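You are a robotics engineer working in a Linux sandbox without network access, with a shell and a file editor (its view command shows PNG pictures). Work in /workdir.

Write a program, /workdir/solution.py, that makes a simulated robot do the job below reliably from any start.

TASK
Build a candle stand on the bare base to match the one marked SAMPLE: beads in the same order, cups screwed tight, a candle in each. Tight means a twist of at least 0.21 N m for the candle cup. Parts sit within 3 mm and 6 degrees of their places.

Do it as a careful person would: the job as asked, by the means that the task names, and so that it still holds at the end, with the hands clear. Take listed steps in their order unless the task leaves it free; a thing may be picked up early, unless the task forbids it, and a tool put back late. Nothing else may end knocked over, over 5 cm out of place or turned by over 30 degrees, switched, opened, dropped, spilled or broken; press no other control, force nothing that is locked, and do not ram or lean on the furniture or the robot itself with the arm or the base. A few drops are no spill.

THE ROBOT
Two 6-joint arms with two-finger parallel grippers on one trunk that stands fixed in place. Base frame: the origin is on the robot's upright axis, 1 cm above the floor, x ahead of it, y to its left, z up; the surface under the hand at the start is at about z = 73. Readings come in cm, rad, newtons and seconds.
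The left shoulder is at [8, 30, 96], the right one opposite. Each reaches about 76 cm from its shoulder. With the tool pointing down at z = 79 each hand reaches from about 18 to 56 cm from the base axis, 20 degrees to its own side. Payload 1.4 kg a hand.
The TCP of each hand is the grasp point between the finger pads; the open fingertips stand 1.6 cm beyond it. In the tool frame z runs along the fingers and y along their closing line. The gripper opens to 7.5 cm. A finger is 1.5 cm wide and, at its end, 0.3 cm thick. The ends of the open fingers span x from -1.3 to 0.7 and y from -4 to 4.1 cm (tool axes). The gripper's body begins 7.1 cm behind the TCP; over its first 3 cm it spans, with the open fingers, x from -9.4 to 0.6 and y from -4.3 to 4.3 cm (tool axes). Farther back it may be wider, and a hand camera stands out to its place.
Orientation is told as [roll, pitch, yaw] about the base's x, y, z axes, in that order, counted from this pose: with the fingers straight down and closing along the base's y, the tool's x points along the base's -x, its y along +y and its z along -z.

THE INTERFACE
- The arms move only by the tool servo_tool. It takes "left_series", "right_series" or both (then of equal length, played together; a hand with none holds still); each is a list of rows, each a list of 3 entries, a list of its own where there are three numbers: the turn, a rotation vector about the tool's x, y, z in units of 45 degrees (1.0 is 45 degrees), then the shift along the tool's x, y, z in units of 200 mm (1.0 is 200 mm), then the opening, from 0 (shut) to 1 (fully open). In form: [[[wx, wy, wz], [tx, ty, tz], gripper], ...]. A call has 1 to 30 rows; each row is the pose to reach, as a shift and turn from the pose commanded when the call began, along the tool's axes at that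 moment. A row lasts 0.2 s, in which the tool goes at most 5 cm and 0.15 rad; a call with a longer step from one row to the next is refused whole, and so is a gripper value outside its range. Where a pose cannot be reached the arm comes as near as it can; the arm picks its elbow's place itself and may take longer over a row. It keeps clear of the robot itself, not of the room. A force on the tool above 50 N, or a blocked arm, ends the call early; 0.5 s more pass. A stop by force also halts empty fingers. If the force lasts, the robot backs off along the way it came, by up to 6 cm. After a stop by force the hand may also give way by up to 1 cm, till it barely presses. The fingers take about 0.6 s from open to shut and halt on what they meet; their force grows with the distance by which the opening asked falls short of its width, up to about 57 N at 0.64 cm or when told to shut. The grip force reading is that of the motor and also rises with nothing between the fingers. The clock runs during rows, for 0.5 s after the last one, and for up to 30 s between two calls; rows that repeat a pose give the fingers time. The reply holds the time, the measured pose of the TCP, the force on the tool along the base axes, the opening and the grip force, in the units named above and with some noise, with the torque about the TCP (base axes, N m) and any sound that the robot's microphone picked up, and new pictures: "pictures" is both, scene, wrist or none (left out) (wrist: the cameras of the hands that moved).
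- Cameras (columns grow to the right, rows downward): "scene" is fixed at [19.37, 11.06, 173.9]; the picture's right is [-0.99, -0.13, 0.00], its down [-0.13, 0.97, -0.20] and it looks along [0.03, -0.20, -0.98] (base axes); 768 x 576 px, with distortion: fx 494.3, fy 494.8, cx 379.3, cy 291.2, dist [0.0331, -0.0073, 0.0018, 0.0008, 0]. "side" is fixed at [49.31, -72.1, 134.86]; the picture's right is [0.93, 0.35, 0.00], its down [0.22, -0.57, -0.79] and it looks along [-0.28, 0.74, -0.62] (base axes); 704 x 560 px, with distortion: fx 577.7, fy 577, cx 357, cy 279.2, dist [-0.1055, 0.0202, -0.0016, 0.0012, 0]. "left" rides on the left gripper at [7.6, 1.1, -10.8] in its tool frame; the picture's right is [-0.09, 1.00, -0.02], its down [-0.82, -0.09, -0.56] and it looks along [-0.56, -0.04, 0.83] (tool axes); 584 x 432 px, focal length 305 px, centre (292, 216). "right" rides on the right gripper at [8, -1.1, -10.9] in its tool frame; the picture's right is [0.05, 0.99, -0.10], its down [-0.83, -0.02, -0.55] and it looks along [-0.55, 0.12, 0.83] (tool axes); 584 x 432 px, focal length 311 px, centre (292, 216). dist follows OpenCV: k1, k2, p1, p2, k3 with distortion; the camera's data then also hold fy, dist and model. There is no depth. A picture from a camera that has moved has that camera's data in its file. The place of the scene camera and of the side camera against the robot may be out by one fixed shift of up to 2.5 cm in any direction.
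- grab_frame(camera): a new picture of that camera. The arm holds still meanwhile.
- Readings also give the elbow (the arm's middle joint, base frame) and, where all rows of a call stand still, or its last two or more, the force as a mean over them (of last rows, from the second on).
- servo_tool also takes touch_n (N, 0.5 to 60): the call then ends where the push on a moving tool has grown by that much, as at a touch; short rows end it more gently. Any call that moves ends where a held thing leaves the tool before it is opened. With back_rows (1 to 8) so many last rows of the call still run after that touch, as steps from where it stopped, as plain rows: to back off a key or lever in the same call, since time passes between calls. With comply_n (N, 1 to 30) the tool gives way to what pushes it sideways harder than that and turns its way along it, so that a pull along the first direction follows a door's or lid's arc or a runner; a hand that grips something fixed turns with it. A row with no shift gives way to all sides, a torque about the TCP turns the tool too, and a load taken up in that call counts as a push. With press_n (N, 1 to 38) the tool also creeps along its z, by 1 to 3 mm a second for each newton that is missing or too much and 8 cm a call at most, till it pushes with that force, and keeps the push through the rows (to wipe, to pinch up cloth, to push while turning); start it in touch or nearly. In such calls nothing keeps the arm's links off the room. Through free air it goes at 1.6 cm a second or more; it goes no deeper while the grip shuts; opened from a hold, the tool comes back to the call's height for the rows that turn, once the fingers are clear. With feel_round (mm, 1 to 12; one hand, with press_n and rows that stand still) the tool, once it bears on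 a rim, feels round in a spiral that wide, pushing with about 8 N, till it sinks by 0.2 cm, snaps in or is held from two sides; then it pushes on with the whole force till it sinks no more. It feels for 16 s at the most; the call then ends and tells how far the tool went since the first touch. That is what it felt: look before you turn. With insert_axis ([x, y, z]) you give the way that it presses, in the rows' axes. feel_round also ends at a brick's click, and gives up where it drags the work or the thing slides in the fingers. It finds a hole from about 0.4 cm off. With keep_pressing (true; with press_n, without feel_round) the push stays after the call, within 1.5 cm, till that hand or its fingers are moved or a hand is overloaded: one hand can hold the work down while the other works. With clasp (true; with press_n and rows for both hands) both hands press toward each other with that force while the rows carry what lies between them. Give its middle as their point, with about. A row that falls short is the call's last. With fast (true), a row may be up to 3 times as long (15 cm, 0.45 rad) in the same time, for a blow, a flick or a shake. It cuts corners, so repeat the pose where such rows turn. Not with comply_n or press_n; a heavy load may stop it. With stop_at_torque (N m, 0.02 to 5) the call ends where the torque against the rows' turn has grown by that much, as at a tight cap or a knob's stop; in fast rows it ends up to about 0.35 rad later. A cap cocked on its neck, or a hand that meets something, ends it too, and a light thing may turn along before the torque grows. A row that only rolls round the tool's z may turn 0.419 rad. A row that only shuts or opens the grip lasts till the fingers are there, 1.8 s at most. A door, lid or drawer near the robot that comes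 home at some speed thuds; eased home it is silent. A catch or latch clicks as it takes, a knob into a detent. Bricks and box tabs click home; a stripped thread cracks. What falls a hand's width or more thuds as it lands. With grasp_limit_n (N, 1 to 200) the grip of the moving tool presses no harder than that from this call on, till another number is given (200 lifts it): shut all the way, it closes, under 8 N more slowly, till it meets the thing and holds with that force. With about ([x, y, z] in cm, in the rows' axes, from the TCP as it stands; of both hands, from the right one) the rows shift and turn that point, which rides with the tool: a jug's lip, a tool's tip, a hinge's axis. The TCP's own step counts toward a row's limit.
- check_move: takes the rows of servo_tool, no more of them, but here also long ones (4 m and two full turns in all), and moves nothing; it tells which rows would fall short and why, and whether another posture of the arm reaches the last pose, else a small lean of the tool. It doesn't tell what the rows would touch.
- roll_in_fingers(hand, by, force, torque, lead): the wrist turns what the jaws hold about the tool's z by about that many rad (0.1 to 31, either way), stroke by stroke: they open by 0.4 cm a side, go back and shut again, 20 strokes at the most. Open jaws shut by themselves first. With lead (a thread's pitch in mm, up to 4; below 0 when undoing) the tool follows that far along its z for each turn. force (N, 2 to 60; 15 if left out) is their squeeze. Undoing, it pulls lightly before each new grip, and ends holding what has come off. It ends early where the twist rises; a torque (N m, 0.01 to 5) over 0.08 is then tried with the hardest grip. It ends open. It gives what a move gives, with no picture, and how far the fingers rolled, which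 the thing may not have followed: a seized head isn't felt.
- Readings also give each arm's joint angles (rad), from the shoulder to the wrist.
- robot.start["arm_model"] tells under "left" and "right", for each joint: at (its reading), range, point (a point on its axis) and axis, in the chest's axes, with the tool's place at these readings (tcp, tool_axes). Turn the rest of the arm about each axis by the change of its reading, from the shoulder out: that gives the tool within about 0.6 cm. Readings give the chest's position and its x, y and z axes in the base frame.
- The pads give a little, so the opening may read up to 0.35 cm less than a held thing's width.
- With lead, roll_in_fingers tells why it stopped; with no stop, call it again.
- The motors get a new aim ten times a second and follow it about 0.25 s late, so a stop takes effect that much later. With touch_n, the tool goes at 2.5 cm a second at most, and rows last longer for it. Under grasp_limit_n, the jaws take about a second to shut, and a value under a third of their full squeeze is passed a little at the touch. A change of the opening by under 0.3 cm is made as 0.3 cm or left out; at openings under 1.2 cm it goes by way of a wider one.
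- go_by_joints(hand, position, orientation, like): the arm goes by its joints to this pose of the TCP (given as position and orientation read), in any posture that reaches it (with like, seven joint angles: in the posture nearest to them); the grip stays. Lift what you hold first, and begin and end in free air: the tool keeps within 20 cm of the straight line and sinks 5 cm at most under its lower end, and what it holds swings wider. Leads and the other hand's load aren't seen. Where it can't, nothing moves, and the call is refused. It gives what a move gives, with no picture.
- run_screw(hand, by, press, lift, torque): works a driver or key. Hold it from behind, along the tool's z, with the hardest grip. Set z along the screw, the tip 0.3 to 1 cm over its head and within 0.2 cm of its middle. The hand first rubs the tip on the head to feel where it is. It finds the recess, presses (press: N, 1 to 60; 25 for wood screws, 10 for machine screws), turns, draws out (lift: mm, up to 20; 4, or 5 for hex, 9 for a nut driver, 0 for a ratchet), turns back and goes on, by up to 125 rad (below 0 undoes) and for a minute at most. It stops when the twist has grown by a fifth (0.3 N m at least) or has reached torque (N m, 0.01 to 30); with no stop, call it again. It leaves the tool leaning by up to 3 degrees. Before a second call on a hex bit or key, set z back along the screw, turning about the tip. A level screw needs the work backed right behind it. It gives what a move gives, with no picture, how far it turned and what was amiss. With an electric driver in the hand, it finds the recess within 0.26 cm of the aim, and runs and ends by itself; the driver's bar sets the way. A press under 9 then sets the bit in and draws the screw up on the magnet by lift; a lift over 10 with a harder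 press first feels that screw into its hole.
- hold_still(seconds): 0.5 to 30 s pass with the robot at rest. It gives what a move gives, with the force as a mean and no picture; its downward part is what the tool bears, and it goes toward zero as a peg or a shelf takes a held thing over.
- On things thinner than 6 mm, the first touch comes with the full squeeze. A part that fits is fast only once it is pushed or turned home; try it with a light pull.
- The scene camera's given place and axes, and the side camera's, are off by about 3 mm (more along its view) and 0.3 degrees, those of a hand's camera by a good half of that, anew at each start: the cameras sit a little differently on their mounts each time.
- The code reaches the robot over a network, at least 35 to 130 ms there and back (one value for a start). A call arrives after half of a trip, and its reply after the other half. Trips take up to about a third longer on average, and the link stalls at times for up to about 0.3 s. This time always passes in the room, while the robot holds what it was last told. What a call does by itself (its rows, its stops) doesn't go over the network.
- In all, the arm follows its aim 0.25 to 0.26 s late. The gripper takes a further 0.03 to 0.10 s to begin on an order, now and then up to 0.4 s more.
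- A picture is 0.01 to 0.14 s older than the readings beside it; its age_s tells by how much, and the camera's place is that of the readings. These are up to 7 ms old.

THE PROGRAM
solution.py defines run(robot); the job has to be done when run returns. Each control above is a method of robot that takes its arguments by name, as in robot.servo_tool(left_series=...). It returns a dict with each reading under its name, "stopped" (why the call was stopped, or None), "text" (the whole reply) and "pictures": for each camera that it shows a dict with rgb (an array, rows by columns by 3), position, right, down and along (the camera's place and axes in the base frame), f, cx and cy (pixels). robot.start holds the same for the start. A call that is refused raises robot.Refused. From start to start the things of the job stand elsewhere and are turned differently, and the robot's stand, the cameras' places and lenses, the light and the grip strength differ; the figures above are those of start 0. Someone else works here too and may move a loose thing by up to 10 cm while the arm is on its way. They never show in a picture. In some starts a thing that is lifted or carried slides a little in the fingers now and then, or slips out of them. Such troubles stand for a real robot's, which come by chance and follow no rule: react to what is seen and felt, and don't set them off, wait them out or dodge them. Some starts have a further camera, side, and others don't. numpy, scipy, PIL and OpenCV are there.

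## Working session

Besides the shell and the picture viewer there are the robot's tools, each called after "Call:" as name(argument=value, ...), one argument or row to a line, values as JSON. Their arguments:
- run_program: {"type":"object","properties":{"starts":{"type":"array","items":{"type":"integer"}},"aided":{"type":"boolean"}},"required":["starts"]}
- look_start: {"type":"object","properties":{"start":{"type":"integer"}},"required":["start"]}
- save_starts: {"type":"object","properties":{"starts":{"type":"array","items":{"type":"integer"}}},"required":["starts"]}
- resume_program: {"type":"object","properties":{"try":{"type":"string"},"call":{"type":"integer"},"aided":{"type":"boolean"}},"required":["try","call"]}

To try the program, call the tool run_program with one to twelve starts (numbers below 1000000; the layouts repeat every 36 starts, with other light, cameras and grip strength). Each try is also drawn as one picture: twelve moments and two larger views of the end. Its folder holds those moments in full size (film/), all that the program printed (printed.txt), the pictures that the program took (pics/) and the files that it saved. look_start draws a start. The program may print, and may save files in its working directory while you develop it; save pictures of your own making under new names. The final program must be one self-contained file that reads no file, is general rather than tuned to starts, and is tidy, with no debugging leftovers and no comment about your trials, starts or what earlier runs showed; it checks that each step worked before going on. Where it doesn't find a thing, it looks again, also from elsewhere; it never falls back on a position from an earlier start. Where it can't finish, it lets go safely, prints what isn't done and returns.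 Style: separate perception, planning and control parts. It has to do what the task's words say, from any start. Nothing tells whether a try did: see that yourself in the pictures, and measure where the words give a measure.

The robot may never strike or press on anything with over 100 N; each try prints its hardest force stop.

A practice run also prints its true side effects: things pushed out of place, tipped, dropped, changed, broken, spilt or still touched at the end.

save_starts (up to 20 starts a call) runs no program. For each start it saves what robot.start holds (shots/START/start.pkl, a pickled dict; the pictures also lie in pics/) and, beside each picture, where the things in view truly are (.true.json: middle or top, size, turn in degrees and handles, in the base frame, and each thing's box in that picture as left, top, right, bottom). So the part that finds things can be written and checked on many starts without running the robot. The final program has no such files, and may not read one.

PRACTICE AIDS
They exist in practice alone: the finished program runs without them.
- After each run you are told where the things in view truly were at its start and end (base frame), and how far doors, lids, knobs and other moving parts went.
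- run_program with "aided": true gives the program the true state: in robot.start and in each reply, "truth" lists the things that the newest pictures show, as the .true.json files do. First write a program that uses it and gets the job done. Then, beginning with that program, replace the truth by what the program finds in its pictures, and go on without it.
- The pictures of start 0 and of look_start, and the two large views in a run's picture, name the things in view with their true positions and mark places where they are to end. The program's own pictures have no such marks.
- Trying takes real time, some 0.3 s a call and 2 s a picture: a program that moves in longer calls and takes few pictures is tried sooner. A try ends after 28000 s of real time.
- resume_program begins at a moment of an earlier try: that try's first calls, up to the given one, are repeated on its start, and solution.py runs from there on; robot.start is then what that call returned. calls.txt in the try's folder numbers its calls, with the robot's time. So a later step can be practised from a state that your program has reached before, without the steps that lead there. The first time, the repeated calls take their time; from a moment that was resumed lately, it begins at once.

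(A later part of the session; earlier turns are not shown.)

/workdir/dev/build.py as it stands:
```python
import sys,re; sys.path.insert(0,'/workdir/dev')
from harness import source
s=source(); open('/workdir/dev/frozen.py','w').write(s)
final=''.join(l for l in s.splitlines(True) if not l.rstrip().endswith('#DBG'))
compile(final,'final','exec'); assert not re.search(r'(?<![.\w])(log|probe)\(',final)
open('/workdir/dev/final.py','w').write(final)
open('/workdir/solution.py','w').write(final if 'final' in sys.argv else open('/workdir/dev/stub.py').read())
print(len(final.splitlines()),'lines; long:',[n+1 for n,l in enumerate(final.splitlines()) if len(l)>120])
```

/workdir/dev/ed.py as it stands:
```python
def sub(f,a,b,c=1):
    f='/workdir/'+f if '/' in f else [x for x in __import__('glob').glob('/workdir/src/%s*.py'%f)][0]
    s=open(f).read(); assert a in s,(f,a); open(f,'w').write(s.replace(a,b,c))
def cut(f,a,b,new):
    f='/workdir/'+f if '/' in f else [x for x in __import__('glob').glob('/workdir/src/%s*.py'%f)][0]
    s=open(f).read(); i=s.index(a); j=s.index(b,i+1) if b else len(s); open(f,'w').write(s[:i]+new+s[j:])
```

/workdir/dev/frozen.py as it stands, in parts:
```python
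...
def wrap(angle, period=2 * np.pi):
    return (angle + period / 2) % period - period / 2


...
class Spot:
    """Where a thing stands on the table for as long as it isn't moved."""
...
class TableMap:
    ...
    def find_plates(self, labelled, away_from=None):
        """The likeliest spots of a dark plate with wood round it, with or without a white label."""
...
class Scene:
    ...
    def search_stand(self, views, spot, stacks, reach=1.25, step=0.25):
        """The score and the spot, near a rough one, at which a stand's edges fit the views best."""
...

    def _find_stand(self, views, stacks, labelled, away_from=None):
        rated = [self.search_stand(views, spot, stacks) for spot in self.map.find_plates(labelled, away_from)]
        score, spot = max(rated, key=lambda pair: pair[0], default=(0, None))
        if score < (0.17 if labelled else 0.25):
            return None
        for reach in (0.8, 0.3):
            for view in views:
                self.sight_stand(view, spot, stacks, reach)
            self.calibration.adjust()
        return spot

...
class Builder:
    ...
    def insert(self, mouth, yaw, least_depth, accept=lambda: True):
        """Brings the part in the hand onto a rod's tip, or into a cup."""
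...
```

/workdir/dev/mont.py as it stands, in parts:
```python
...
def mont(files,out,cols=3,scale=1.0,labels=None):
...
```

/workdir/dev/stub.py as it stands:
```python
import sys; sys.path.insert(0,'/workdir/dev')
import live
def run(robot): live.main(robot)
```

```bash
cd /workdir && ls runs/019_start154/pics/*.png | wc -l; cat dev/mont.py; cat > dev/pm.py <<'EOF'
# montage of pictures by call range: pm.py RUN a b [step]
import sys,glob,os,cv2; sys.path.insert(0,'/workdir/dev')
from mont import mont
run='runs/'+sys.argv[1]; a,b=int(sys.argv[2]),int(sys.argv[3]); st=int(sys.argv[4]) if len(sys.argv)>4 else 1
G=[int(l.split()[0]) for l in open(run+'/calls.txt') if 'grab_frame' in l]
F=sorted([f for f in glob.glob(run+'/pics/*.png') if not os.path.basename(f).startswith('000_')],key=lambda f:int(os.path.basename(f).split('_')[0]))
sel=[(n,f) for n,f in zip(G,F) if a<=n<=b][::st][:30]
mont([cv2.imread(f) for n,f in sel],'view/a.png',5 if len(sel)>12 else 4 if len(sel)>6 else 3,.6 if len(sel)>12 else .75 if len(sel)>6 else 1,[n for n,f in sel])
EOF
python3 dev/pm.py 019_start154 694 790; awk '$1>694 && $2-p>15{print} {p=$2}' runs/019_start154/calls.txt
```

```text
322
import sys,cv2,numpy as np
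def mont(files,out,cols=3,scale=1.0,labels=None):
    ims=[]
    for i,f in enumerate(files):
        im=cv2.imread(f) if isinstance(f,str) else f
        if scale!=1: im=cv2.resize(im,None,fx=scale,fy=scale,interpolation=cv2.INTER_AREA if scale<1 else cv2.INTER_CUBIC)
        im=im.copy()
        if labels: cv2.putText(im,str(labels[i]),(5,20),0,0.7,(0,255,255),2)
        ims.append(im)
    h=max(i.shape[0] for i in ims);w=max(i.shape[1] for i in ims)
    rows=(len(ims)+cols-1)//cols
    M=np.zeros((rows*h,cols*w,3),np.uint8)
    for k,im in enumerate(ims):
        r,c=divmod(k,cols);M[r*h:r*h+im.shape[0],c*w:c*w+im.shape[1]]=im
    cv2.imwrite(out,M)
if __name__=='__main__':
    mont(sys.argv[4:],sys.argv[1],int(sys.argv[2]),float(sys.argv[3]),[f.split('/')[-1][:-4] for f in sys.argv[4:]])
819 1422.2 s servo_tool
887 1551.0 s servo_tool
955 1675.1 s servo_tool
```

View /workdir/view/a.png

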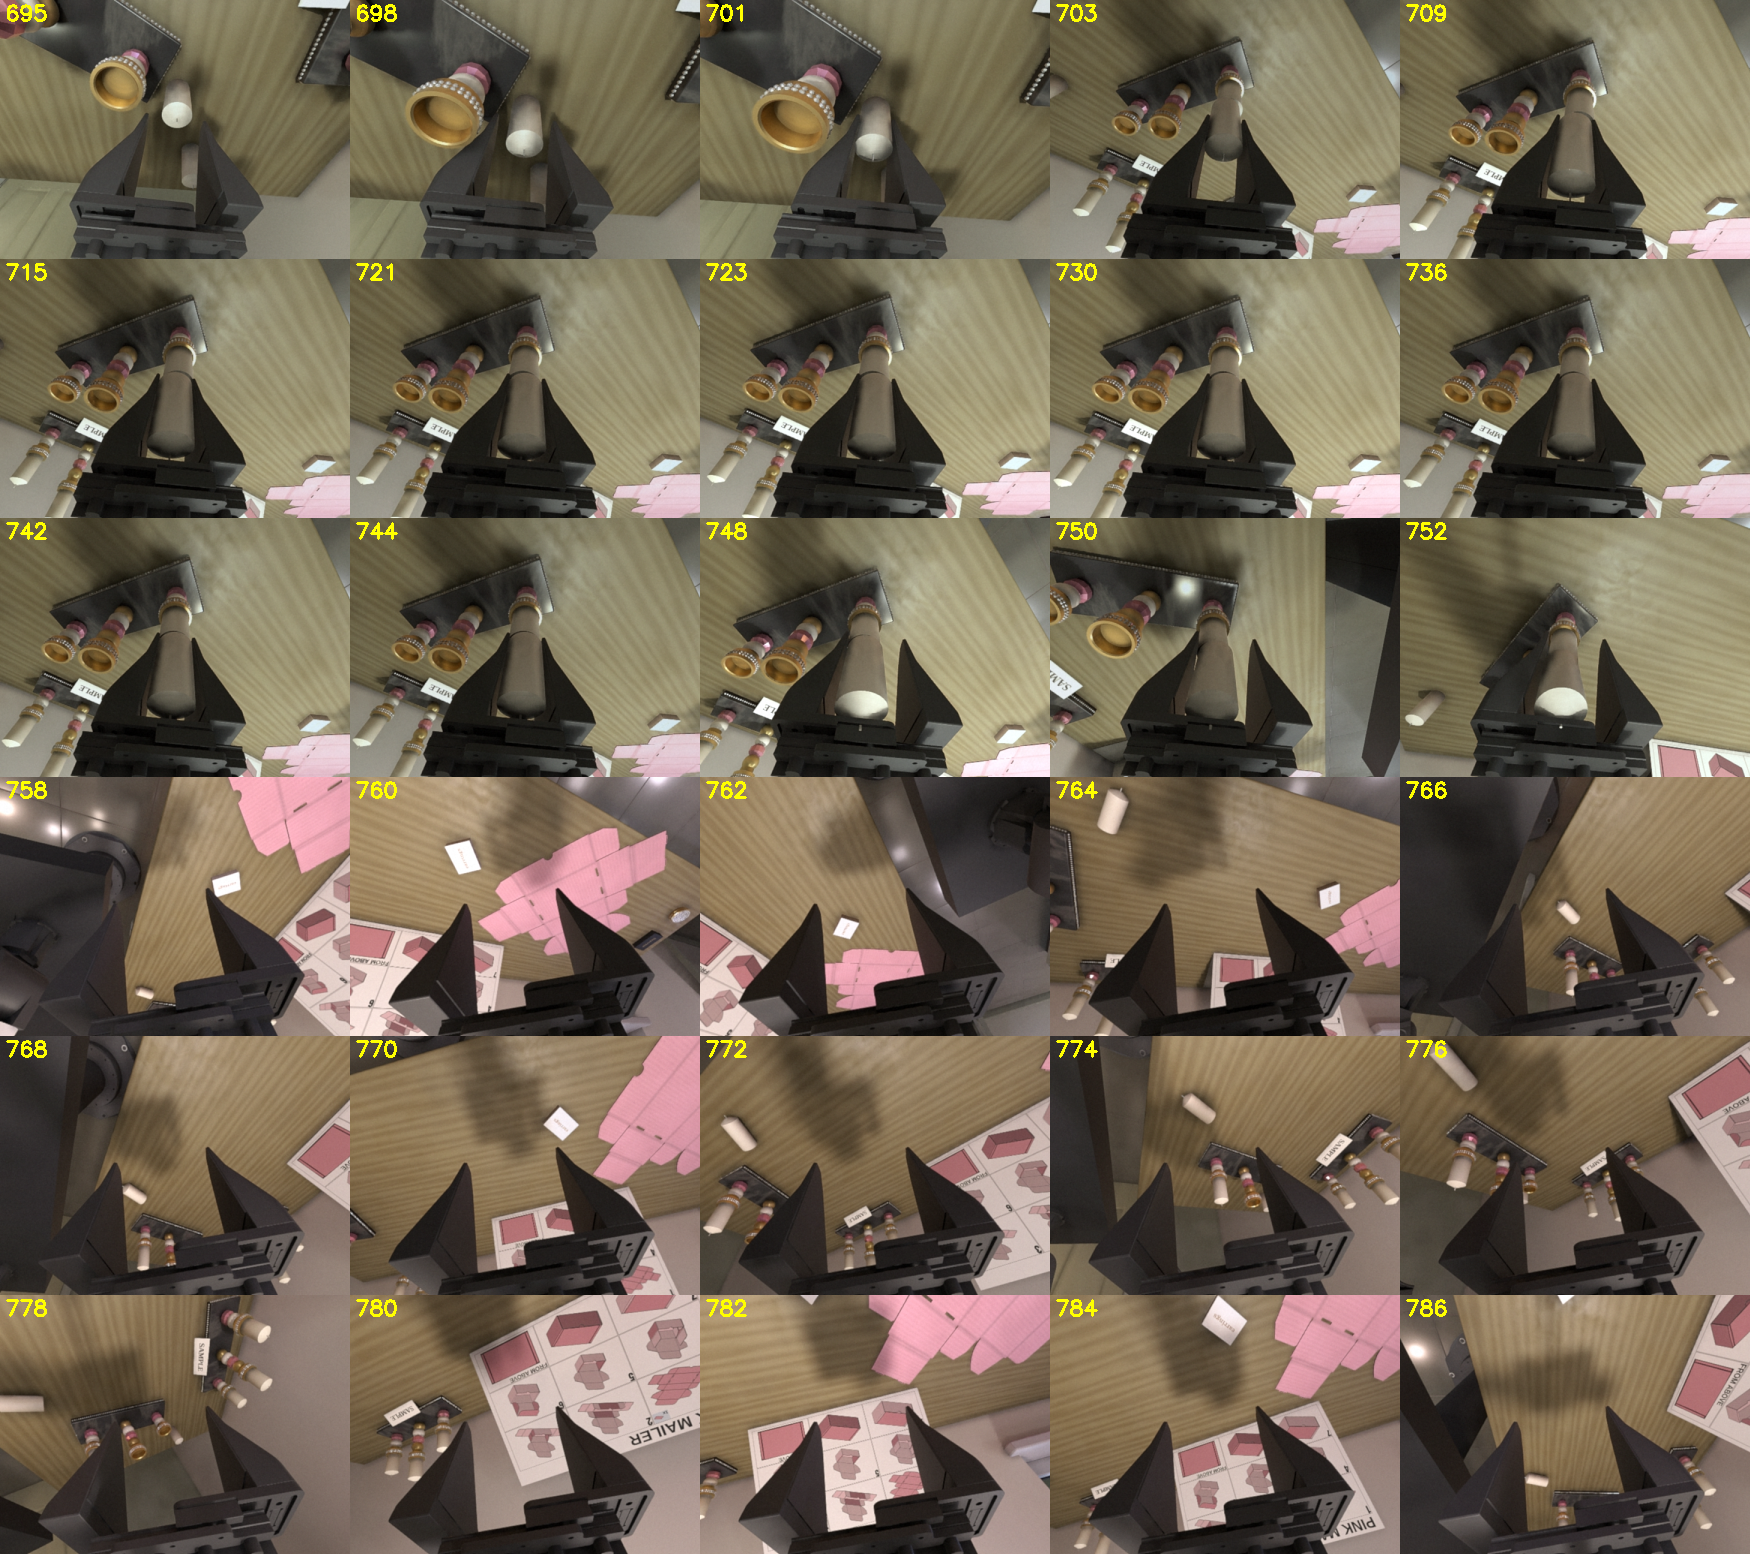

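```bash
cd /workdir && cat > dev/pm2.py <<'EOF'
import sys,glob,os,cv2; sys.path.insert(0,'/workdir/dev')
from mont import mont
run='runs/'+sys.argv[1]; N=list(map(int,sys.argv[2:]))
G=[int(l.split()[0]) for l in open(run+'/calls.txt') if 'grab_frame' in l]
F=sorted([f for f in glob.glob(run+'/pics/*.png') if not os.path.basename(f).startswith('000_')],key=lambda f:int(os.path.basename(f).split('_')[0]))
sel=[(n,f) for n,f in zip(G,F) if n in N]
mont([cv2.imread(f) for n,f in sel],'view/a.png',3,1,[n for n,f in sel])
EOF
python3 dev/pm2.py 019_start154 627 820 888 956
```

```text
(no output)
```

View /workdir/view/a.png

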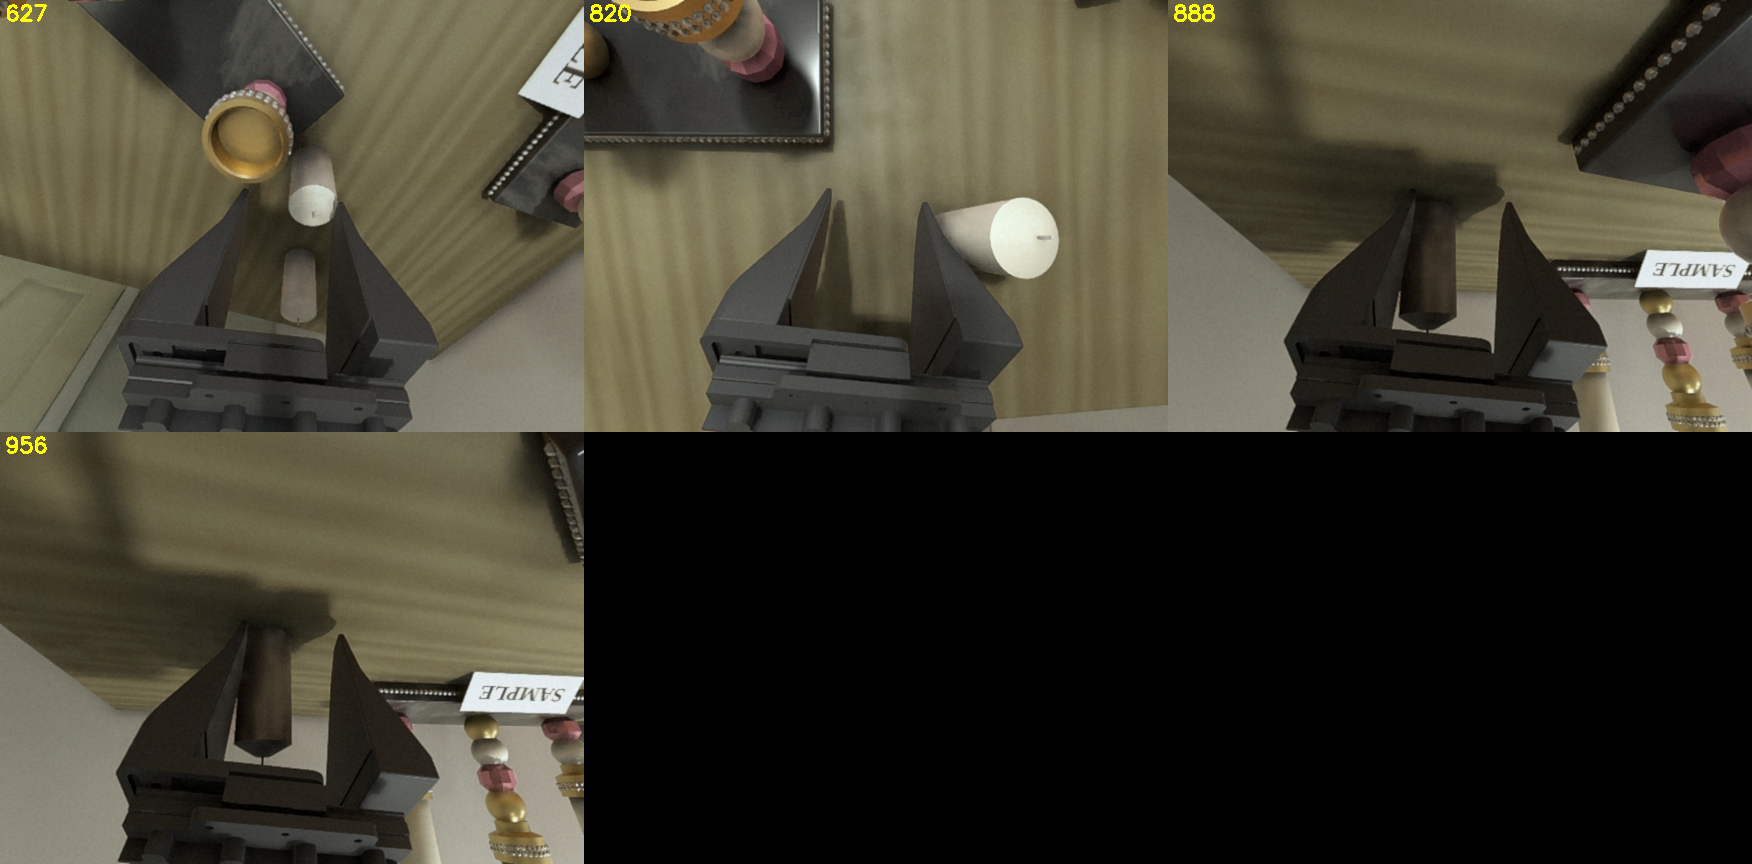

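```bash
cd /workdir && python3 - <<'EOF'
import sys; sys.path.insert(0,'/workdir/dev')
from ed import *
cut('d2','    def _find_stand(','        score, spot = max(rated','''    def _find_stand(self, views, stacks, labelled, away_from=None):
        spots = self.map.find_plates(labelled, away_from)
        if self.base and not labelled:  # the base's ends look alike, so the smaller turn is taken
            spots = [Spot(spot.xy, self.base.yaw + wrap(spot.yaw - self.base.yaw, np.pi)) for spot in spots]
        rated = [self.search_stand(views, spot, stacks) for spot in spots]
''')
EOF
python3 dev/build.py; grep -h "bare stand base" -o runs/018*/calls.txt | head -1; cat dev/sb.py
```

```text
2089 lines; long: [1049, 1096, 1279, 1646, 1835, 1853]
import sys,glob
n=int(sys.argv[2]) if len(sys.argv)>2 else 5
for d in sorted(glob.glob('runs/%s'%sys.argv[1])):
    L=open(d+'/out.txt').read().split('\n'); print('==',d); last=None
    for k,l in enumerate(L):
        if l.startswith(('SETBACK','Traceback')):
            if l==last: continue
            last=l
            head=[x for x in L[:k] if x.startswith(('ADD','FETCH','BASE','SURVEY'))]
            print('--',head[-1][:150] if head else '')
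            print('\n'.join(x[:170] for x in L[max(k-n,0):k+1] if not x.startswith(('ADD','FETCH','BASE','SURVEY'))))
```

Call:
run_program(
  starts=[154,77,93,101,152,155],
  aided=true,
)

```text
start 154: the program ran to its end; ended at 693 s after 410 calls; force stops 0; side effects: cs bead10 is still touched; picture: runs/020_start154/film.png
truly, at the start (base frame, cm): bare stand base middle [37.5, -16.3, 79.2], turned -173.0 degrees; crystal bead middle [40.4, 11.7, 74.7], turned -154.0 degrees; pearl bead middle [50.6, -30.9, 74.7], turned 65.0 degrees; wax candle middle [60.6, -32.4, 77.0], turned -43.0 degrees; metal bead middle [48.8, -1.7, 74.7], turned -96.0 degrees; pearl bead middle [48.8, 15.8, 74.7], turned -163.0 degrees; crystal bead middle [40.5, 29.9, 74.7], turned 62.0 degrees; metal bead middle [34.9, 24.0, 74.7], turned -145.0 degrees; wax candle middle [56.9, -21.6, 77.0], turned -54.0 degrees; crystal bead middle [31.6, 10.8, 74.7], turned 97.0 degrees; pearl bead middle [25.8, 21.4, 74.7], turned -154.0 degrees; wax candle middle [32.2, -23.8, 77.0], turned 150.0 degrees; candle cup middle [40.4, 3.3, 75.0], turned -123.0 degrees; candle cup middle [61.7, -12.4, 75.0], turned -180.0 degrees; candle cup middle [41.0, -2.1, 75.0], turned -61.0 degrees; earring box middle [40.7, 41.7, 74.5], turned -146.0 degrees
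truly, at the end (base frame, cm): bare stand base middle [37.8, -16.6, 79.2], turned -175.0 degrees; crystal bead middle [46.4, -15.7, 76.5], turned 154.0 degrees; pearl bead middle [29.2, -17.3, 78.6], turned -159.0 degrees; wax candle middle [60.6, -32.4, 77.0], turned -43.0 degrees; metal bead middle [27.5, -42.3, 97.8], turned 66.0 degrees; pearl bead middle [48.8, 15.8, 74.7], turned -163.0 degrees; crystal bead middle [40.5, 29.9, 74.7], turned 62.0 degrees; metal bead middle [34.9, 24.0, 74.7], turned -145.0 degrees; wax candle middle [56.9, -21.6, 77.0], turned -54.0 degrees; crystal bead middle [29.2, -17.3, 76.5], turned 128.0 degrees; pearl bead middle [46.3, -15.8, 78.6], turned 175.0 degrees; wax candle middle [32.2, -23.8, 77.0], turned 150.0 degrees; candle cup middle [40.4, 3.3, 75.0], turned -123.0 degrees; candle cup middle [61.7, -12.4, 75.0], turned -180.0 degrees; candle cup middle [41.0, -2.1, 75.0], turned -61.0 degrees; earring box middle [40.7, 41.7, 74.5], turned -146.0 degrees
truly, parts that move: pink mailer front wall turns from 90 (shut) to 0 (open) degrees: 0 at the start, 0 to 0 on the way, 0 at the end; pink mailer right front ear turns from 90 (shut) to 0 (open) degrees: -0 at the start, -0 to -0 on the way, -0 at the end
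Looking again: the right arm stopped: stopped in row 7 (right hand): the held thing left the tool; the commanded pose is now the measured one.
Looking again: the right arm stopped: stopped in row 13 (right hand): the held thing left the tool; the commanded pose is now the measured one.
Looking again: the base is not where it was.
Looking again: the right arm stopped: it fell short.
Looking again: the right arm stopped: it fell short.
Not done: metal (rod 2), pearl (rod 2), crystal (rod 2), metal (rod 2), cup (rod 1), tighten (rod 1), cup (rod 3), tighten (rod 3), cup (rod 2), tighten (rod 2), candle (rod 1), candle (rod 3), candle (rod 2).

start 77: the program ran to its end; ended at 1718 s after 1006 calls; force stops 0; side effects: none; picture: runs/020_start77/film.png
truly, at the start (base frame, cm): bare stand base middle [61.9, 1.3, 78.6], turned -75.0 degrees; crystal bead middle [59.6, 20.6, 74.4], turned -150.0 degrees; pearl bead middle [35.0, -8.3, 74.4], turned -19.0 degrees; wax candle middle [39.9, -14.5, 76.5], turned 5.0 degrees; metal bead middle [35.2, 25.2, 74.4], turned 180.0 degrees; pearl bead middle [55.9, 36.8, 74.4], turned -34.0 degrees; crystal bead middle [50.1, -19.2, 74.4], turned 153.0 degrees; metal bead middle [39.6, -29.8, 74.4], turned -78.0 degrees; wax candle middle [67.7, -12.2, 76.5], turned -97.0 degrees; crystal bead middle [47.5, -13.7, 74.4], turned -11.0 degrees; pearl bead middle [33.0, 18.8, 74.4], turned 152.0 degrees; wax candle middle [42.9, -0.3, 76.5], turned 33.0 degrees; candle cup middle [34.1, 6.6, 74.6], turned -102.0 degrees; candle cup middle [47.1, 20.4, 74.6], turned -102.0 degrees; candle cup middle [43.9, 14.7, 74.6], turned -1.0 degrees; earring box middle [43.3, 50.4, 74.2], turned -46.0 degrees
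truly, at the end (base frame, cm): bare stand base middle [49.2, 35.1, 78.6], turned -81.0 degrees; crystal bead middle [50.5, 27.0, 76.0], turned -16.0 degrees; pearl bead middle [48.0, 43.1, 78.1], turned 38.0 degrees; wax candle middle [48.0, 43.1, 83.4], turned 87.0 degrees; metal bead middle [49.3, 35.0, 76.0], turned 155.0 degrees; pearl bead middle [49.2, 35.0, 78.1], turned -32.0 degrees; crystal bead middle [49.2, 35.0, 80.1], turned -107.0 degrees; metal bead middle [49.2, 35.0, 82.1], turned 126.0 degrees; wax candle middle [49.3, 35.1, 87.5], turned -74.0 degrees; crystal bead middle [48.0, 43.1, 76.0], turned 168.0 degrees; pearl bead middle [50.6, 27.0, 78.1], turned 120.0 degrees; wax candle middle [50.5, 27.0, 83.4], turned 69.0 degrees; candle cup middle [50.5, 27.0, 80.3], turned 141.0 degrees; candle cup middle [49.2, 35.1, 84.4], turned -113.0 degrees; candle cup middle [48.0, 43.1, 80.3], turned -11.0 degrees; earring box middle [43.3, 50.4, 74.2], turned -46.0 degrees
Looking again: the left arm stopped: stopped in row 6 (left hand): the held thing left the tool; the commanded pose is now the measured one.
Looking again: the left arm stopped: stopped in row 5 (left hand): the held thing left the tool; the commanded pose is now the measured one.
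Looking again: the left arm stopped: stopped in row 5 (left hand): the held thing left the tool; the commanded pose is now the measured one.
Done: the stand matches the sample.

start 93: the program ran to its end; ended at 1452 s after 843 calls; force stops 0; side effects: none; picture: runs/020_start93/film.png
truly, at the start (base frame, cm): bare stand base middle [61.0, -8.0, 79.1], turned -174.0 degrees; crystal bead middle [35.6, -8.1, 74.7], turned 102.0 degrees; pearl bead middle [52.2, -26.7, 74.7], turned -97.0 degrees; wax candle middle [72.6, -33.5, 76.9], turned 83.0 degrees; metal bead middle [43.0, 0.1, 74.7], turned -57.0 degrees; pearl bead middle [41.2, -15.3, 74.7], turned 59.0 degrees; crystal bead middle [45.8, 24.7, 74.7], turned 1.0 degrees; metal bead middle [35.5, -26.7, 74.7], turned -43.0 degrees; wax candle middle [44.1, -23.2, 76.9], turned 64.0 degrees; crystal bead middle [60.0, 8.9, 74.7], turned 66.0 degrees; pearl bead middle [43.4, 15.9, 74.7], turned 112.0 degrees; wax candle middle [50.7, -19.5, 76.9], turned 2.0 degrees; candle cup middle [31.5, 21.5, 74.9], turned -93.0 degrees; candle cup middle [65.1, 11.2, 74.9], turned 101.0 degrees; candle cup middle [50.2, 15.3, 74.9], turned 133.0 degrees; earring box middle [42.3, 42.7, 74.5], turned -87.0 degrees
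truly, at the end (base frame, cm): bare stand base middle [40.4, 31.9, 79.1], turned -171.0 degrees; crystal bead middle [48.9, 33.2, 76.4], turned 158.0 degrees; pearl bead middle [40.5, 31.9, 78.6], turned 4.0 degrees; wax candle middle [40.4, 31.9, 88.6], turned 174.0 degrees; metal bead middle [40.5, 31.9, 76.4], turned -15.0 degrees; pearl bead middle [49.0, 33.2, 78.6], turned 113.0 degrees; crystal bead middle [31.9, 30.5, 76.4], turned -63.0 degrees; metal bead middle [40.5, 31.9, 82.9], turned 90.0 degrees; wax candle middle [31.9, 30.6, 84.3], turned 144.0 degrees; crystal bead middle [40.5, 31.9, 80.8], turned 80.0 degrees; pearl bead middle [31.9, 30.5, 78.6], turned 74.0 degrees; wax candle middle [49.0, 33.2, 84.3], turned 81.0 degrees; candle cup middle [31.8, 30.6, 81.0], turned 142.0 degrees; candle cup middle [40.4, 31.9, 85.3], turned -31.0 degrees; candle cup middle [49.0, 33.2, 81.0], turned 12.0 degrees; earring box middle [42.3, 42.7, 74.5], turned -87.0 degrees
truly, parts that move: pink mailer right front ear turns from 90 (shut) to 0 (open) degrees: -0 at the start, -0 to -0 on the way, -0 at the end; pink mailer right inner wall turns from 90 (shut) to 0 (open) degrees: 0 at the start, 0 to 0 on the way, 0 at the end
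Looking again: the crystal is not where it was.
Done: the stand matches the sample.

start 101: the program ran to its end; ended at 1252 s after 714 calls; force stops 0; side effects: none; picture: runs/020_start101/film.png
truly, at the start (base frame, cm): bare stand base middle [39.1, 6.4, 78.9], turned 10.0 degrees; crystal bead middle [71.6, -0.9, 74.4], turned -36.0 degrees; pearl bead middle [41.4, 17.0, 74.4], turned -87.0 degrees; wax candle middle [50.4, -11.9, 76.7], turned -161.0 degrees; metal bead middle [45.5, -11.0, 74.4], turned -113.0 degrees; pearl bead middle [49.3, 18.5, 74.4], turned -58.0 degrees; crystal bead middle [29.0, 18.9, 74.4], turned -54.0 degrees; metal bead middle [51.7, 42.3, 74.4], turned -68.0 degrees; wax candle middle [62.9, 5.2, 76.7], turned -69.0 degrees; crystal bead middle [43.3, 32.8, 74.4], turned 13.0 degrees; pearl bead middle [39.3, 39.8, 74.4], turned -3.0 degrees; wax candle middle [34.3, -13.2, 76.7], turned -136.0 degrees; candle cup middle [57.4, 22.1, 74.6], turned 169.0 degrees; candle cup middle [32.3, 25.6, 74.6], turned 65.0 degrees; candle cup middle [53.4, 36.7, 74.6], turned 126.0 degrees
truly, at the end (base frame, cm): bare stand base middle [39.1, 8.3, 78.9], turned 37.0 degrees; crystal bead middle [39.1, 8.3, 80.5], turned -51.0 degrees; pearl bead middle [46.2, 13.6, 78.4], turned -64.0 degrees; wax candle middle [46.2, 13.4, 84.1], turned -125.0 degrees; metal bead middle [39.1, 8.3, 82.7], turned 94.0 degrees; pearl bead middle [39.1, 8.3, 78.4], turned -126.0 degrees; crystal bead middle [32.2, 3.1, 76.2], turned -80.0 degrees; metal bead middle [39.1, 8.3, 76.2], turned -164.0 degrees; wax candle middle [39.2, 8.3, 88.5], turned -78.0 degrees; crystal bead middle [46.2, 13.6, 76.2], turned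 -20.0 degrees; pearl bead middle [32.2, 3.0, 78.4], turned -71.0 degrees; wax candle middle [32.1, 3.1, 84.1], turned -35.0 degrees; candle cup middle [39.1, 8.3, 85.2], turned 30.0 degrees; candle cup middle [32.1, 3.0, 80.8], turned -164.0 degrees; candle cup middle [46.2, 13.5, 80.8], turned -102.0 degrees; earring box middle [33.0, 67.3, 74.1], turned -102.0 degrees
Done: the stand matches the sample.

start 152: the program ran to its end; ended at 1234 s after 732 calls; force stops 0; side effects: none; picture: runs/020_start152/film.png
truly, at the start (base frame, cm): bare stand base middle [46.8, 3.4, 78.3], turned 86.0 degrees; crystal bead middle [63.1, 33.6, 74.0], turned 157.0 degrees; pearl bead middle [29.4, -3.3, 74.0], turned -88.0 degrees; wax candle middle [40.2, -25.3, 76.2], turned 107.0 degrees; metal bead middle [30.9, 38.7, 74.0], turned 22.0 degrees; pearl bead middle [37.2, -4.3, 74.0], turned 14.0 degrees; crystal bead middle [57.1, -2.5, 74.0], turned 53.0 degrees; metal bead middle [56.3, 22.0, 74.0], turned -152.0 degrees; wax candle middle [56.0, 3.4, 76.2], turned 135.0 degrees; crystal bead middle [31.6, 28.1, 74.0], turned -102.0 degrees; pearl bead middle [32.0, 16.2, 74.0], turned -96.0 degrees; wax candle middle [52.7, -26.4, 76.2], turned -166.0 degrees; candle cup middle [60.5, -11.0, 74.3], turned 16.0 degrees; candle cup middle [34.7, 4.5, 74.3], turned 109.0 degrees; candle cup middle [52.9, 28.5, 74.3], turned -101.0 degrees; earring box middle [43.8, 49.6, 73.8], turned -44.0 degrees
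truly, at the end (base frame, cm): bare stand base middle [43.8, 14.7, 78.3], turned 95.0 degrees; crystal bead middle [43.2, 22.9, 75.7], turned 159.0 degrees; pearl bead middle [43.1, 22.9, 77.7], turned -45.0 degrees; wax candle middle [43.1, 22.8, 83.1], turned -166.0 degrees; metal bead middle [43.9, 14.7, 75.7], turned -21.0 degrees; pearl bead middle [43.8, 14.7, 77.7], turned 42.0 degrees; crystal bead middle [43.8, 14.6, 79.8], turned 71.0 degrees; metal bead middle [43.8, 14.7, 81.8], turned -109.0 degrees; wax candle middle [44.5, 6.5, 83.1], turned 121.0 degrees; crystal bead middle [44.5, 6.6, 75.7], turned -131.0 degrees; pearl bead middle [44.5, 6.6, 77.7], turned -116.0 degrees; wax candle middle [43.8, 14.7, 87.2], turned -148.0 degrees; candle cup middle [43.8, 14.7, 84.1], turned 174.0 degrees; candle cup middle [44.5, 6.5, 80.0], turned -150.0 degrees; candle cup middle [43.1, 22.8, 80.0], turned 9.0 degrees; earring box middle [43.8, 49.6, 73.8], turned -44.0 degrees
Done: the stand matches the sample.

start 155: the program ran to its end; ended at 1077 s after 647 calls; force stops 0; side effects: none; picture: runs/020_start155/film.png
truly, at the start (base frame, cm): bare stand base middle [52.9, -7.1, 79.7], turned -175.0 degrees; crystal bead middle [48.9, 7.7, 75.3], turned -119.0 degrees; pearl bead middle [44.7, -0.4, 75.3], turned 177.0 degrees; wax candle middle [39.2, -17.4, 77.5], turned 167.0 degrees; metal bead middle [53.0, -16.5, 75.3], turned 175.0 degrees; pearl bead middle [54.9, 16.5, 75.3], turned 104.0 degrees; crystal bead middle [42.8, 24.7, 75.3], turned 93.0 degrees; metal bead middle [54.7, -21.9, 75.3], turned -47.0 degrees; wax candle middle [43.9, -17.1, 77.5], turned -85.0 degrees; crystal bead middle [61.6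, 8.1, 75.3], turned 105.0 degrees; pearl bead middle [37.3, 7.4, 75.3], turned 160.0 degrees; wax candle middle [39.4, -23.4, 77.5], turned 86.0 degrees; candle cup middle [36.7, -0.1, 75.5], turned -49.0 degrees; candle cup middle [34.5, 25.4, 75.5], turned -30.0 degrees; candle cup middle [43.0, 7.7, 75.5], turned 61.0 degrees; earring box middle [43.2, 51.7, 77.2], turned 121.0 degrees
truly, at the end (base frame, cm): bare stand base middle [42.3, 19.5, 79.7], turned -154.0 degrees; crystal bead middle [50.0, 23.3, 77.1], turned -100.0 degrees; pearl bead middle [50.1, 23.3, 79.2], turned -113.0 degrees; wax candle middle [34.5, 15.8, 84.9], turned -146.0 degrees; metal bead middle [42.2, 19.6, 77.1], turned -152.0 degrees; pearl bead middle [42.3, 19.6, 79.2], turned 178.0 degrees; crystal bead middle [34.5, 15.8, 77.1], turned 14.0 degrees; metal bead middle [42.3, 19.5, 83.5], turned 57.0 degrees; wax candle middle [50.1, 23.3, 84.9], turned -24.0 degrees; crystal bead middle [42.2, 19.6, 81.3], turned 170.0 degrees; pearl bead middle [34.6, 15.8, 79.2], turned 124.0 degrees; wax candle middle [42.3, 19.5, 89.2], turned 153.0 degrees; candle cup middle [50.0, 23.3, 81.6], turned -110.0 degrees; candle cup middle [34.5, 15.8, 81.6], turned 142.0 degrees; candle cup middle [42.3, 19.5, 85.9], turned -25.0 degrees; earring box middle [43.2, 51.7, 77.2], turned 121.0 degrees
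Done: the stand matches the sample.
```

```bash
cd /workdir; python3 dev/sb.py '020_start154' 7; python3 dev/sb.py '020_start77' 4
```

```text
== runs/020_start154
-- ADD 1 metal right [48.75 -1.97] t 322
   look #191 base 0.40 n 3 play [-0.06  0.12 -0.  ] tb 73.71 sc 1.016
    settle [0.   0.03 0.02] [ 0.13 -0.49 -0.25  0.33  0.24  0.16]
   look #193 base 0.41 n 3 play [-0.06  0.09 -0.01] tb 73.70 sc 1.017
  width 2.73
   look #196 base None n 0 play [-0.07  0.08 -0.01] tb 73.70 sc 1.017
  held [-0.11  0.01  1.51] 0.61
  #197 TEXT ['stopped in row 7 (right hand): the held thing left the tool; the commanded pose is now the measured one']
SETBACK the right arm stopped: stopped in row 7 (right hand): the held thing left the tool; the commanded pose is now the measured one
-- ADD 1 metal right [49.75 -0.5 ] t 459
   look #272 base 0.58 n 4 play [-0.08  0.11 -0.01] tb 73.79 sc 1.014
    settle [-0.04  0.03  0.05] [ 0.18 -0.61  0.14  0.02  0.22  0.08]
   look #274 base 0.67 n 4 play [-0.07  0.11  0.04] tb 73.78 sc 1.014
  width 2.73
   look #277 base None n 0 play [-0.05  0.09  0.05] tb 73.78 sc 1.014
  held [-0.1   0.01  1.58] 0.61
  #278 TEXT ['stopped in row 13 (right hand): the held thing left the tool; the commanded pose is now the measured one']
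SETBACK the right arm stopped: stopped in row 13 (right hand): the held thing left the tool; the commanded pose is now the measured one
-- ADD 1 metal right [25.66 -1.21] t 604
    settle [-7.85 -3.35 -0.28] [ 0.09 -6.88  6.88 -6.88  0.21  0.06]
    settle [-10.88  -4.65  -0.42] [ 0.07 -6.88  6.88 -6.88  0.32  0.05]
    settle [-10.94  -4.57  -0.4 ] [ 0.03 -6.88  6.88 -6.88  0.26  0.02]
    settle [-10.88  -4.57  -0.43] [-0.01 -6.88  6.88 -6.88  0.27  0.09]
    settle [-10.88  -4.57  -0.45] [-0.01 -6.88  6.88 -6.88  0.33  0.14]
   align [0. 0. 0.] -0.00
   look #364 base None n 0 play [-0.02 -0.03  0.02] tb 74.02 sc 1.010
SETBACK the base is not where it was
-- ADD 1 metal right [25.66 -1.21] t 604
    settle [-10.88  -4.57  -0.43] [-0.01 -6.88  6.88 -6.88  0.27  0.09]
    settle [-10.88  -4.57  -0.45] [-0.01 -6.88  6.88 -6.88  0.33  0.14]
   align [0. 0. 0.] -0.00
   look #364 base None n 0 play [-0.02 -0.03  0.02] tb 74.02 sc 1.010
SETBACK the base is not where it was
  #366 TEXT ['right hand out of reach, approached as far as the arm can: row 1 (row 1: joint 4 at its end (1 is at the shoulder); short by 1.6 cm and 0.017 rad)']
  #400 TEXT ['right hand out of reach, approached as far as the arm can: row 2 (row 2: joint 4 at its end (1 is at the shoulder); short by 0.3 cm and 0.07 rad)']
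SETBACK the right arm stopped: it fell short
== runs/020_start77
-- BASE left Spot(xy=array([62.46,  1.54]), yaw=np.float64(1.8372659680344552)) Spot(xy=array([42.8, 31.4]), yaw=np.float64(2.70993059403162)) lean 42
    lift [-0.74  0.31  0.32] [ 0.1   3.37  0.02  3.02 -0.62  0.5 ]
    lift [-1.06  0.49  0.53] [ 0.17  3.45  1.68  3.81 -0.56  0.4 ]
    lift [-0.55  0.63  1.35] [ 0.06  3.23  2.66  4.67 -0.03  0.26]
  #80 TEXT ['stopped in row 6 (left hand): the held thing left the tool; the commanded pose is now the measured one']
SETBACK the left arm stopped: stopped in row 6 (left hand): the held thing left the tool; the commanded pose is now the measured one
-- ADD 1 metal left [35.43 -3.33] t 710
  width 2.54
   look #429 base None n 0 play [-0.05 -0.04 -0.03] tb 73.61 sc 0.966
  held [-0.14 -0.03  1.45] 0.62
  #430 TEXT ['stopped in row 5 (left hand): the held thing left the tool; the commanded pose is now the measured one']
SETBACK the left arm stopped: stopped in row 5 (left hand): the held thing left the tool; the commanded pose is now the measured one
```

```bash
cd /workdir && grep -n "" runs/020_start154/out.txt | sed -n '/ADD 1 metal right \[25.66/,$p' | cut -c1-200 | head -50; grep "SURVEY" runs/020_start154/out.txt; cat dev/moves.py; python3 dev/pm2.py 020_start154 346 348 350 353 355 357 364
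```

```text
186:ADD 1 metal right [25.66 -1.21] t 604
187:   align [-0.18  0.09 -0.  ] 1.41
188:   look #351 base None n 2 play [ 0.06 -0.03  0.01] tb 73.93 sc 1.011
189:    settle [0.01 0.02 0.05] [ 0.13 -0.62  0.07  0.1   0.11  0.09]
190:   align [ 0.06 -0.12 -0.06] 1.17
191:   look #353 base None n 2 play [-0.02  0.02  0.  ] tb 73.96 sc 1.010 met[26 -1] 0.21
192:  width 2.69
193:   look #356 base None n 0 play [-0.01 -0.02 -0.02] tb 73.96 sc 1.010
194:  held [-0.17 -0.08  1.64] 0.17
195:  SWUNG [-0.56  0.1  -0.27] [ -0.   -34.65  -0.  ] 0.3756640367958642
196:   align [-0.07 -0.04 -0.06] 6.70
197:   look #358 base 0.53 n 7 play [-0.01  0.02 -0.  ] tb 74.02 sc 1.010
198:    settle [-7.85 -3.35 -0.28] [ 0.09 -6.88  6.88 -6.88  0.21  0.06]
199:    settle [-10.88  -4.65  -0.42] [ 0.07 -6.88  6.88 -6.88  0.32  0.05]
200:    settle [-10.94  -4.57  -0.4 ] [ 0.03 -6.88  6.88 -6.88  0.26  0.02]
201:    settle [-10.88  -4.57  -0.43] [-0.01 -6.88  6.88 -6.88  0.27  0.09]
202:    settle [-10.88  -4.57  -0.45] [-0.01 -6.88  6.88 -6.88  0.33  0.14]
203:   align [0. 0. 0.] -0.00
204:   look #364 base None n 0 play [-0.02 -0.03  0.02] tb 74.02 sc 1.010
205:SETBACK the base is not where it was
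206:  #366 TEXT ['right hand out of reach, approached as far as the arm can: row 1 (row 1: joint 4 at its end (1 is at the shoulder); short by 1.6 cm and 0.017 rad)']
207:  #400 TEXT ['right hand out of reach, approached as far as the arm can: row 2 (row 2: joint 4 at its end (1 is at the shoulder); short by 0.3 cm and 0.07 rad)']
208:SETBACK the right arm stopped: it fell short
209:  #402 TEXT ['right hand out of reach, approached as far as the arm can: row 1 (row 1: joint 4 at its end (1 is at the shoulder); short by 0.5 cm and 0.122 rad)']
210:  #404 TEXT ['right hand out of reach, approached as far as the arm can: row 1 (row 1: joint 4 at its end (1 is at the shoulder); short by 0.4 cm and 0.035 rad)']
211:SETBACK the right arm stopped: it fell short
212:  #406 TEXT ['right hand out of reach, approached as far as the arm can: row 1 (row 1: joint 4 at its end (1 is at the shoulder); short by 0.6 cm and 0.122 rad)']
213:  #407 TEXT ['right hand out of reach, approached as far as the arm can: row 1 (row 1: joint 4 at its end (1 is at the shoulder); short by 0.5 cm and 0.122 rad)']
214:  #408 TEXT ['right hand out of reach, approached as far as the arm can: row 1 (row 1: joint 4 at its end (1 is at the shoulder); short by 0.5 cm and 0.122 rad)']
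215:  #410 TEXT ['right hand out of reach, approached as far as the arm can: row 1 (row 1: joint 4 at its end (1 is at the shoulder); short by 0.5 cm and 0.017 rad)']
216:LEFT [(1, 'metal'), (1, 'pearl'), (1, 'crystal'), (1, 'metal'), (0, 'cup'), (0, 'tighten'), (2, 'cup'), (2, 'tighten'), (1, 'cup'), (1, 'tighten'), (0, 'candle'), (2, 'candle'), (1, 'candle')]
217:END calls 410 t 692 real 631
SURVEY #66 14 ca0.72 ca0.72 ca0.68 pe0.65 me0.60 pe0.58 cr0.58 pe0.56 cr0.56 cu0.56 cu0.56 me0.55 cr0.54 cu0.49 cpcc/mpcmcc/cpcc tb 73.80 sc 1.013
SURVEY #263 10 ca0.70 ca0.69 ca0.68 me0.63 cu0.59 cr0.58 pe0.57 cu0.57 me0.55 cu0.50 cpcc/mpcmcc/cpcc tb 73.98 sc 1.011
SURVEY #344 10 ca0.71 ca0.69 ca0.68 pe0.59 cr0.58 me0.58 cu0.56 cu0.55 cu0.49 me0.35 cpcc/mpcmcc/cpcc tb 73.99 sc 1.010
"""when did things move (aided runs)"""
import sys; sys.path.insert(0,'/workdir/dev')
from harness import *
def moves(run,a=0,b=9999):
    L=read(run); known=[]; last={}
    for n,(name,kw,rep) in enumerate(L):
        last.update(rep)
        for t in rep.get('truth') or []:
            if 'mailer' in t['name']: continue
            c=np.array(t['centre']); same=[k for k in known if k[0]==t['name']]
            if any(np.linalg.norm(k[1]-c)<.45 and abs(k[2]-t.get('tilt',0))<6 for k in same): continue
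            known.append((t['name'],c,t.get('tilt',0)))
            d=min(np.linalg.norm(c-last[h+'_position']) for h in('left','right'))
            if n and a<=n<=b and (d>4.5 or t.get('tilt',0)>5): print(n,t['name'],c,'tilt',t.get('tilt'),'yaw',t['yaw'],'hand %.0f'%d,end=' | ')
    print()
if __name__=='__main__': moves('runs/'+sys.argv[1],*map(int,sys.argv[2:]))
```

```bash
cd /workdir && python3 dev/moves.py 020_start154 190 360 | cut -c1-900; python3 dev/pm2.py 020_start154 351 353 356 358 364
```

```text
197 metal bead [49.9 -0.3 74.7] tilt 180 yaw 17.0 hand 11 | 278 metal bead [28.5 -2.9 75.1] tilt 90 yaw -29.0 hand 19 | 279 metal bead [25.9 -1.4 75.1] tilt 90 yaw 151.0 hand 22 | 354 metal bead [25.4 -1.2 75. ] tilt 90 yaw 147.0 hand 1 | 357 metal bead [ 37.7 -16.6  88.6] tilt 91 yaw 115.0 hand 1 | 359 metal bead [ 29.8 -20.   86. ] tilt 125 yaw 123.0 hand 1 | 360 metal bead [ 26.8 -21.2  85.8] tilt 132 yaw 125.0 hand 1 | 
```

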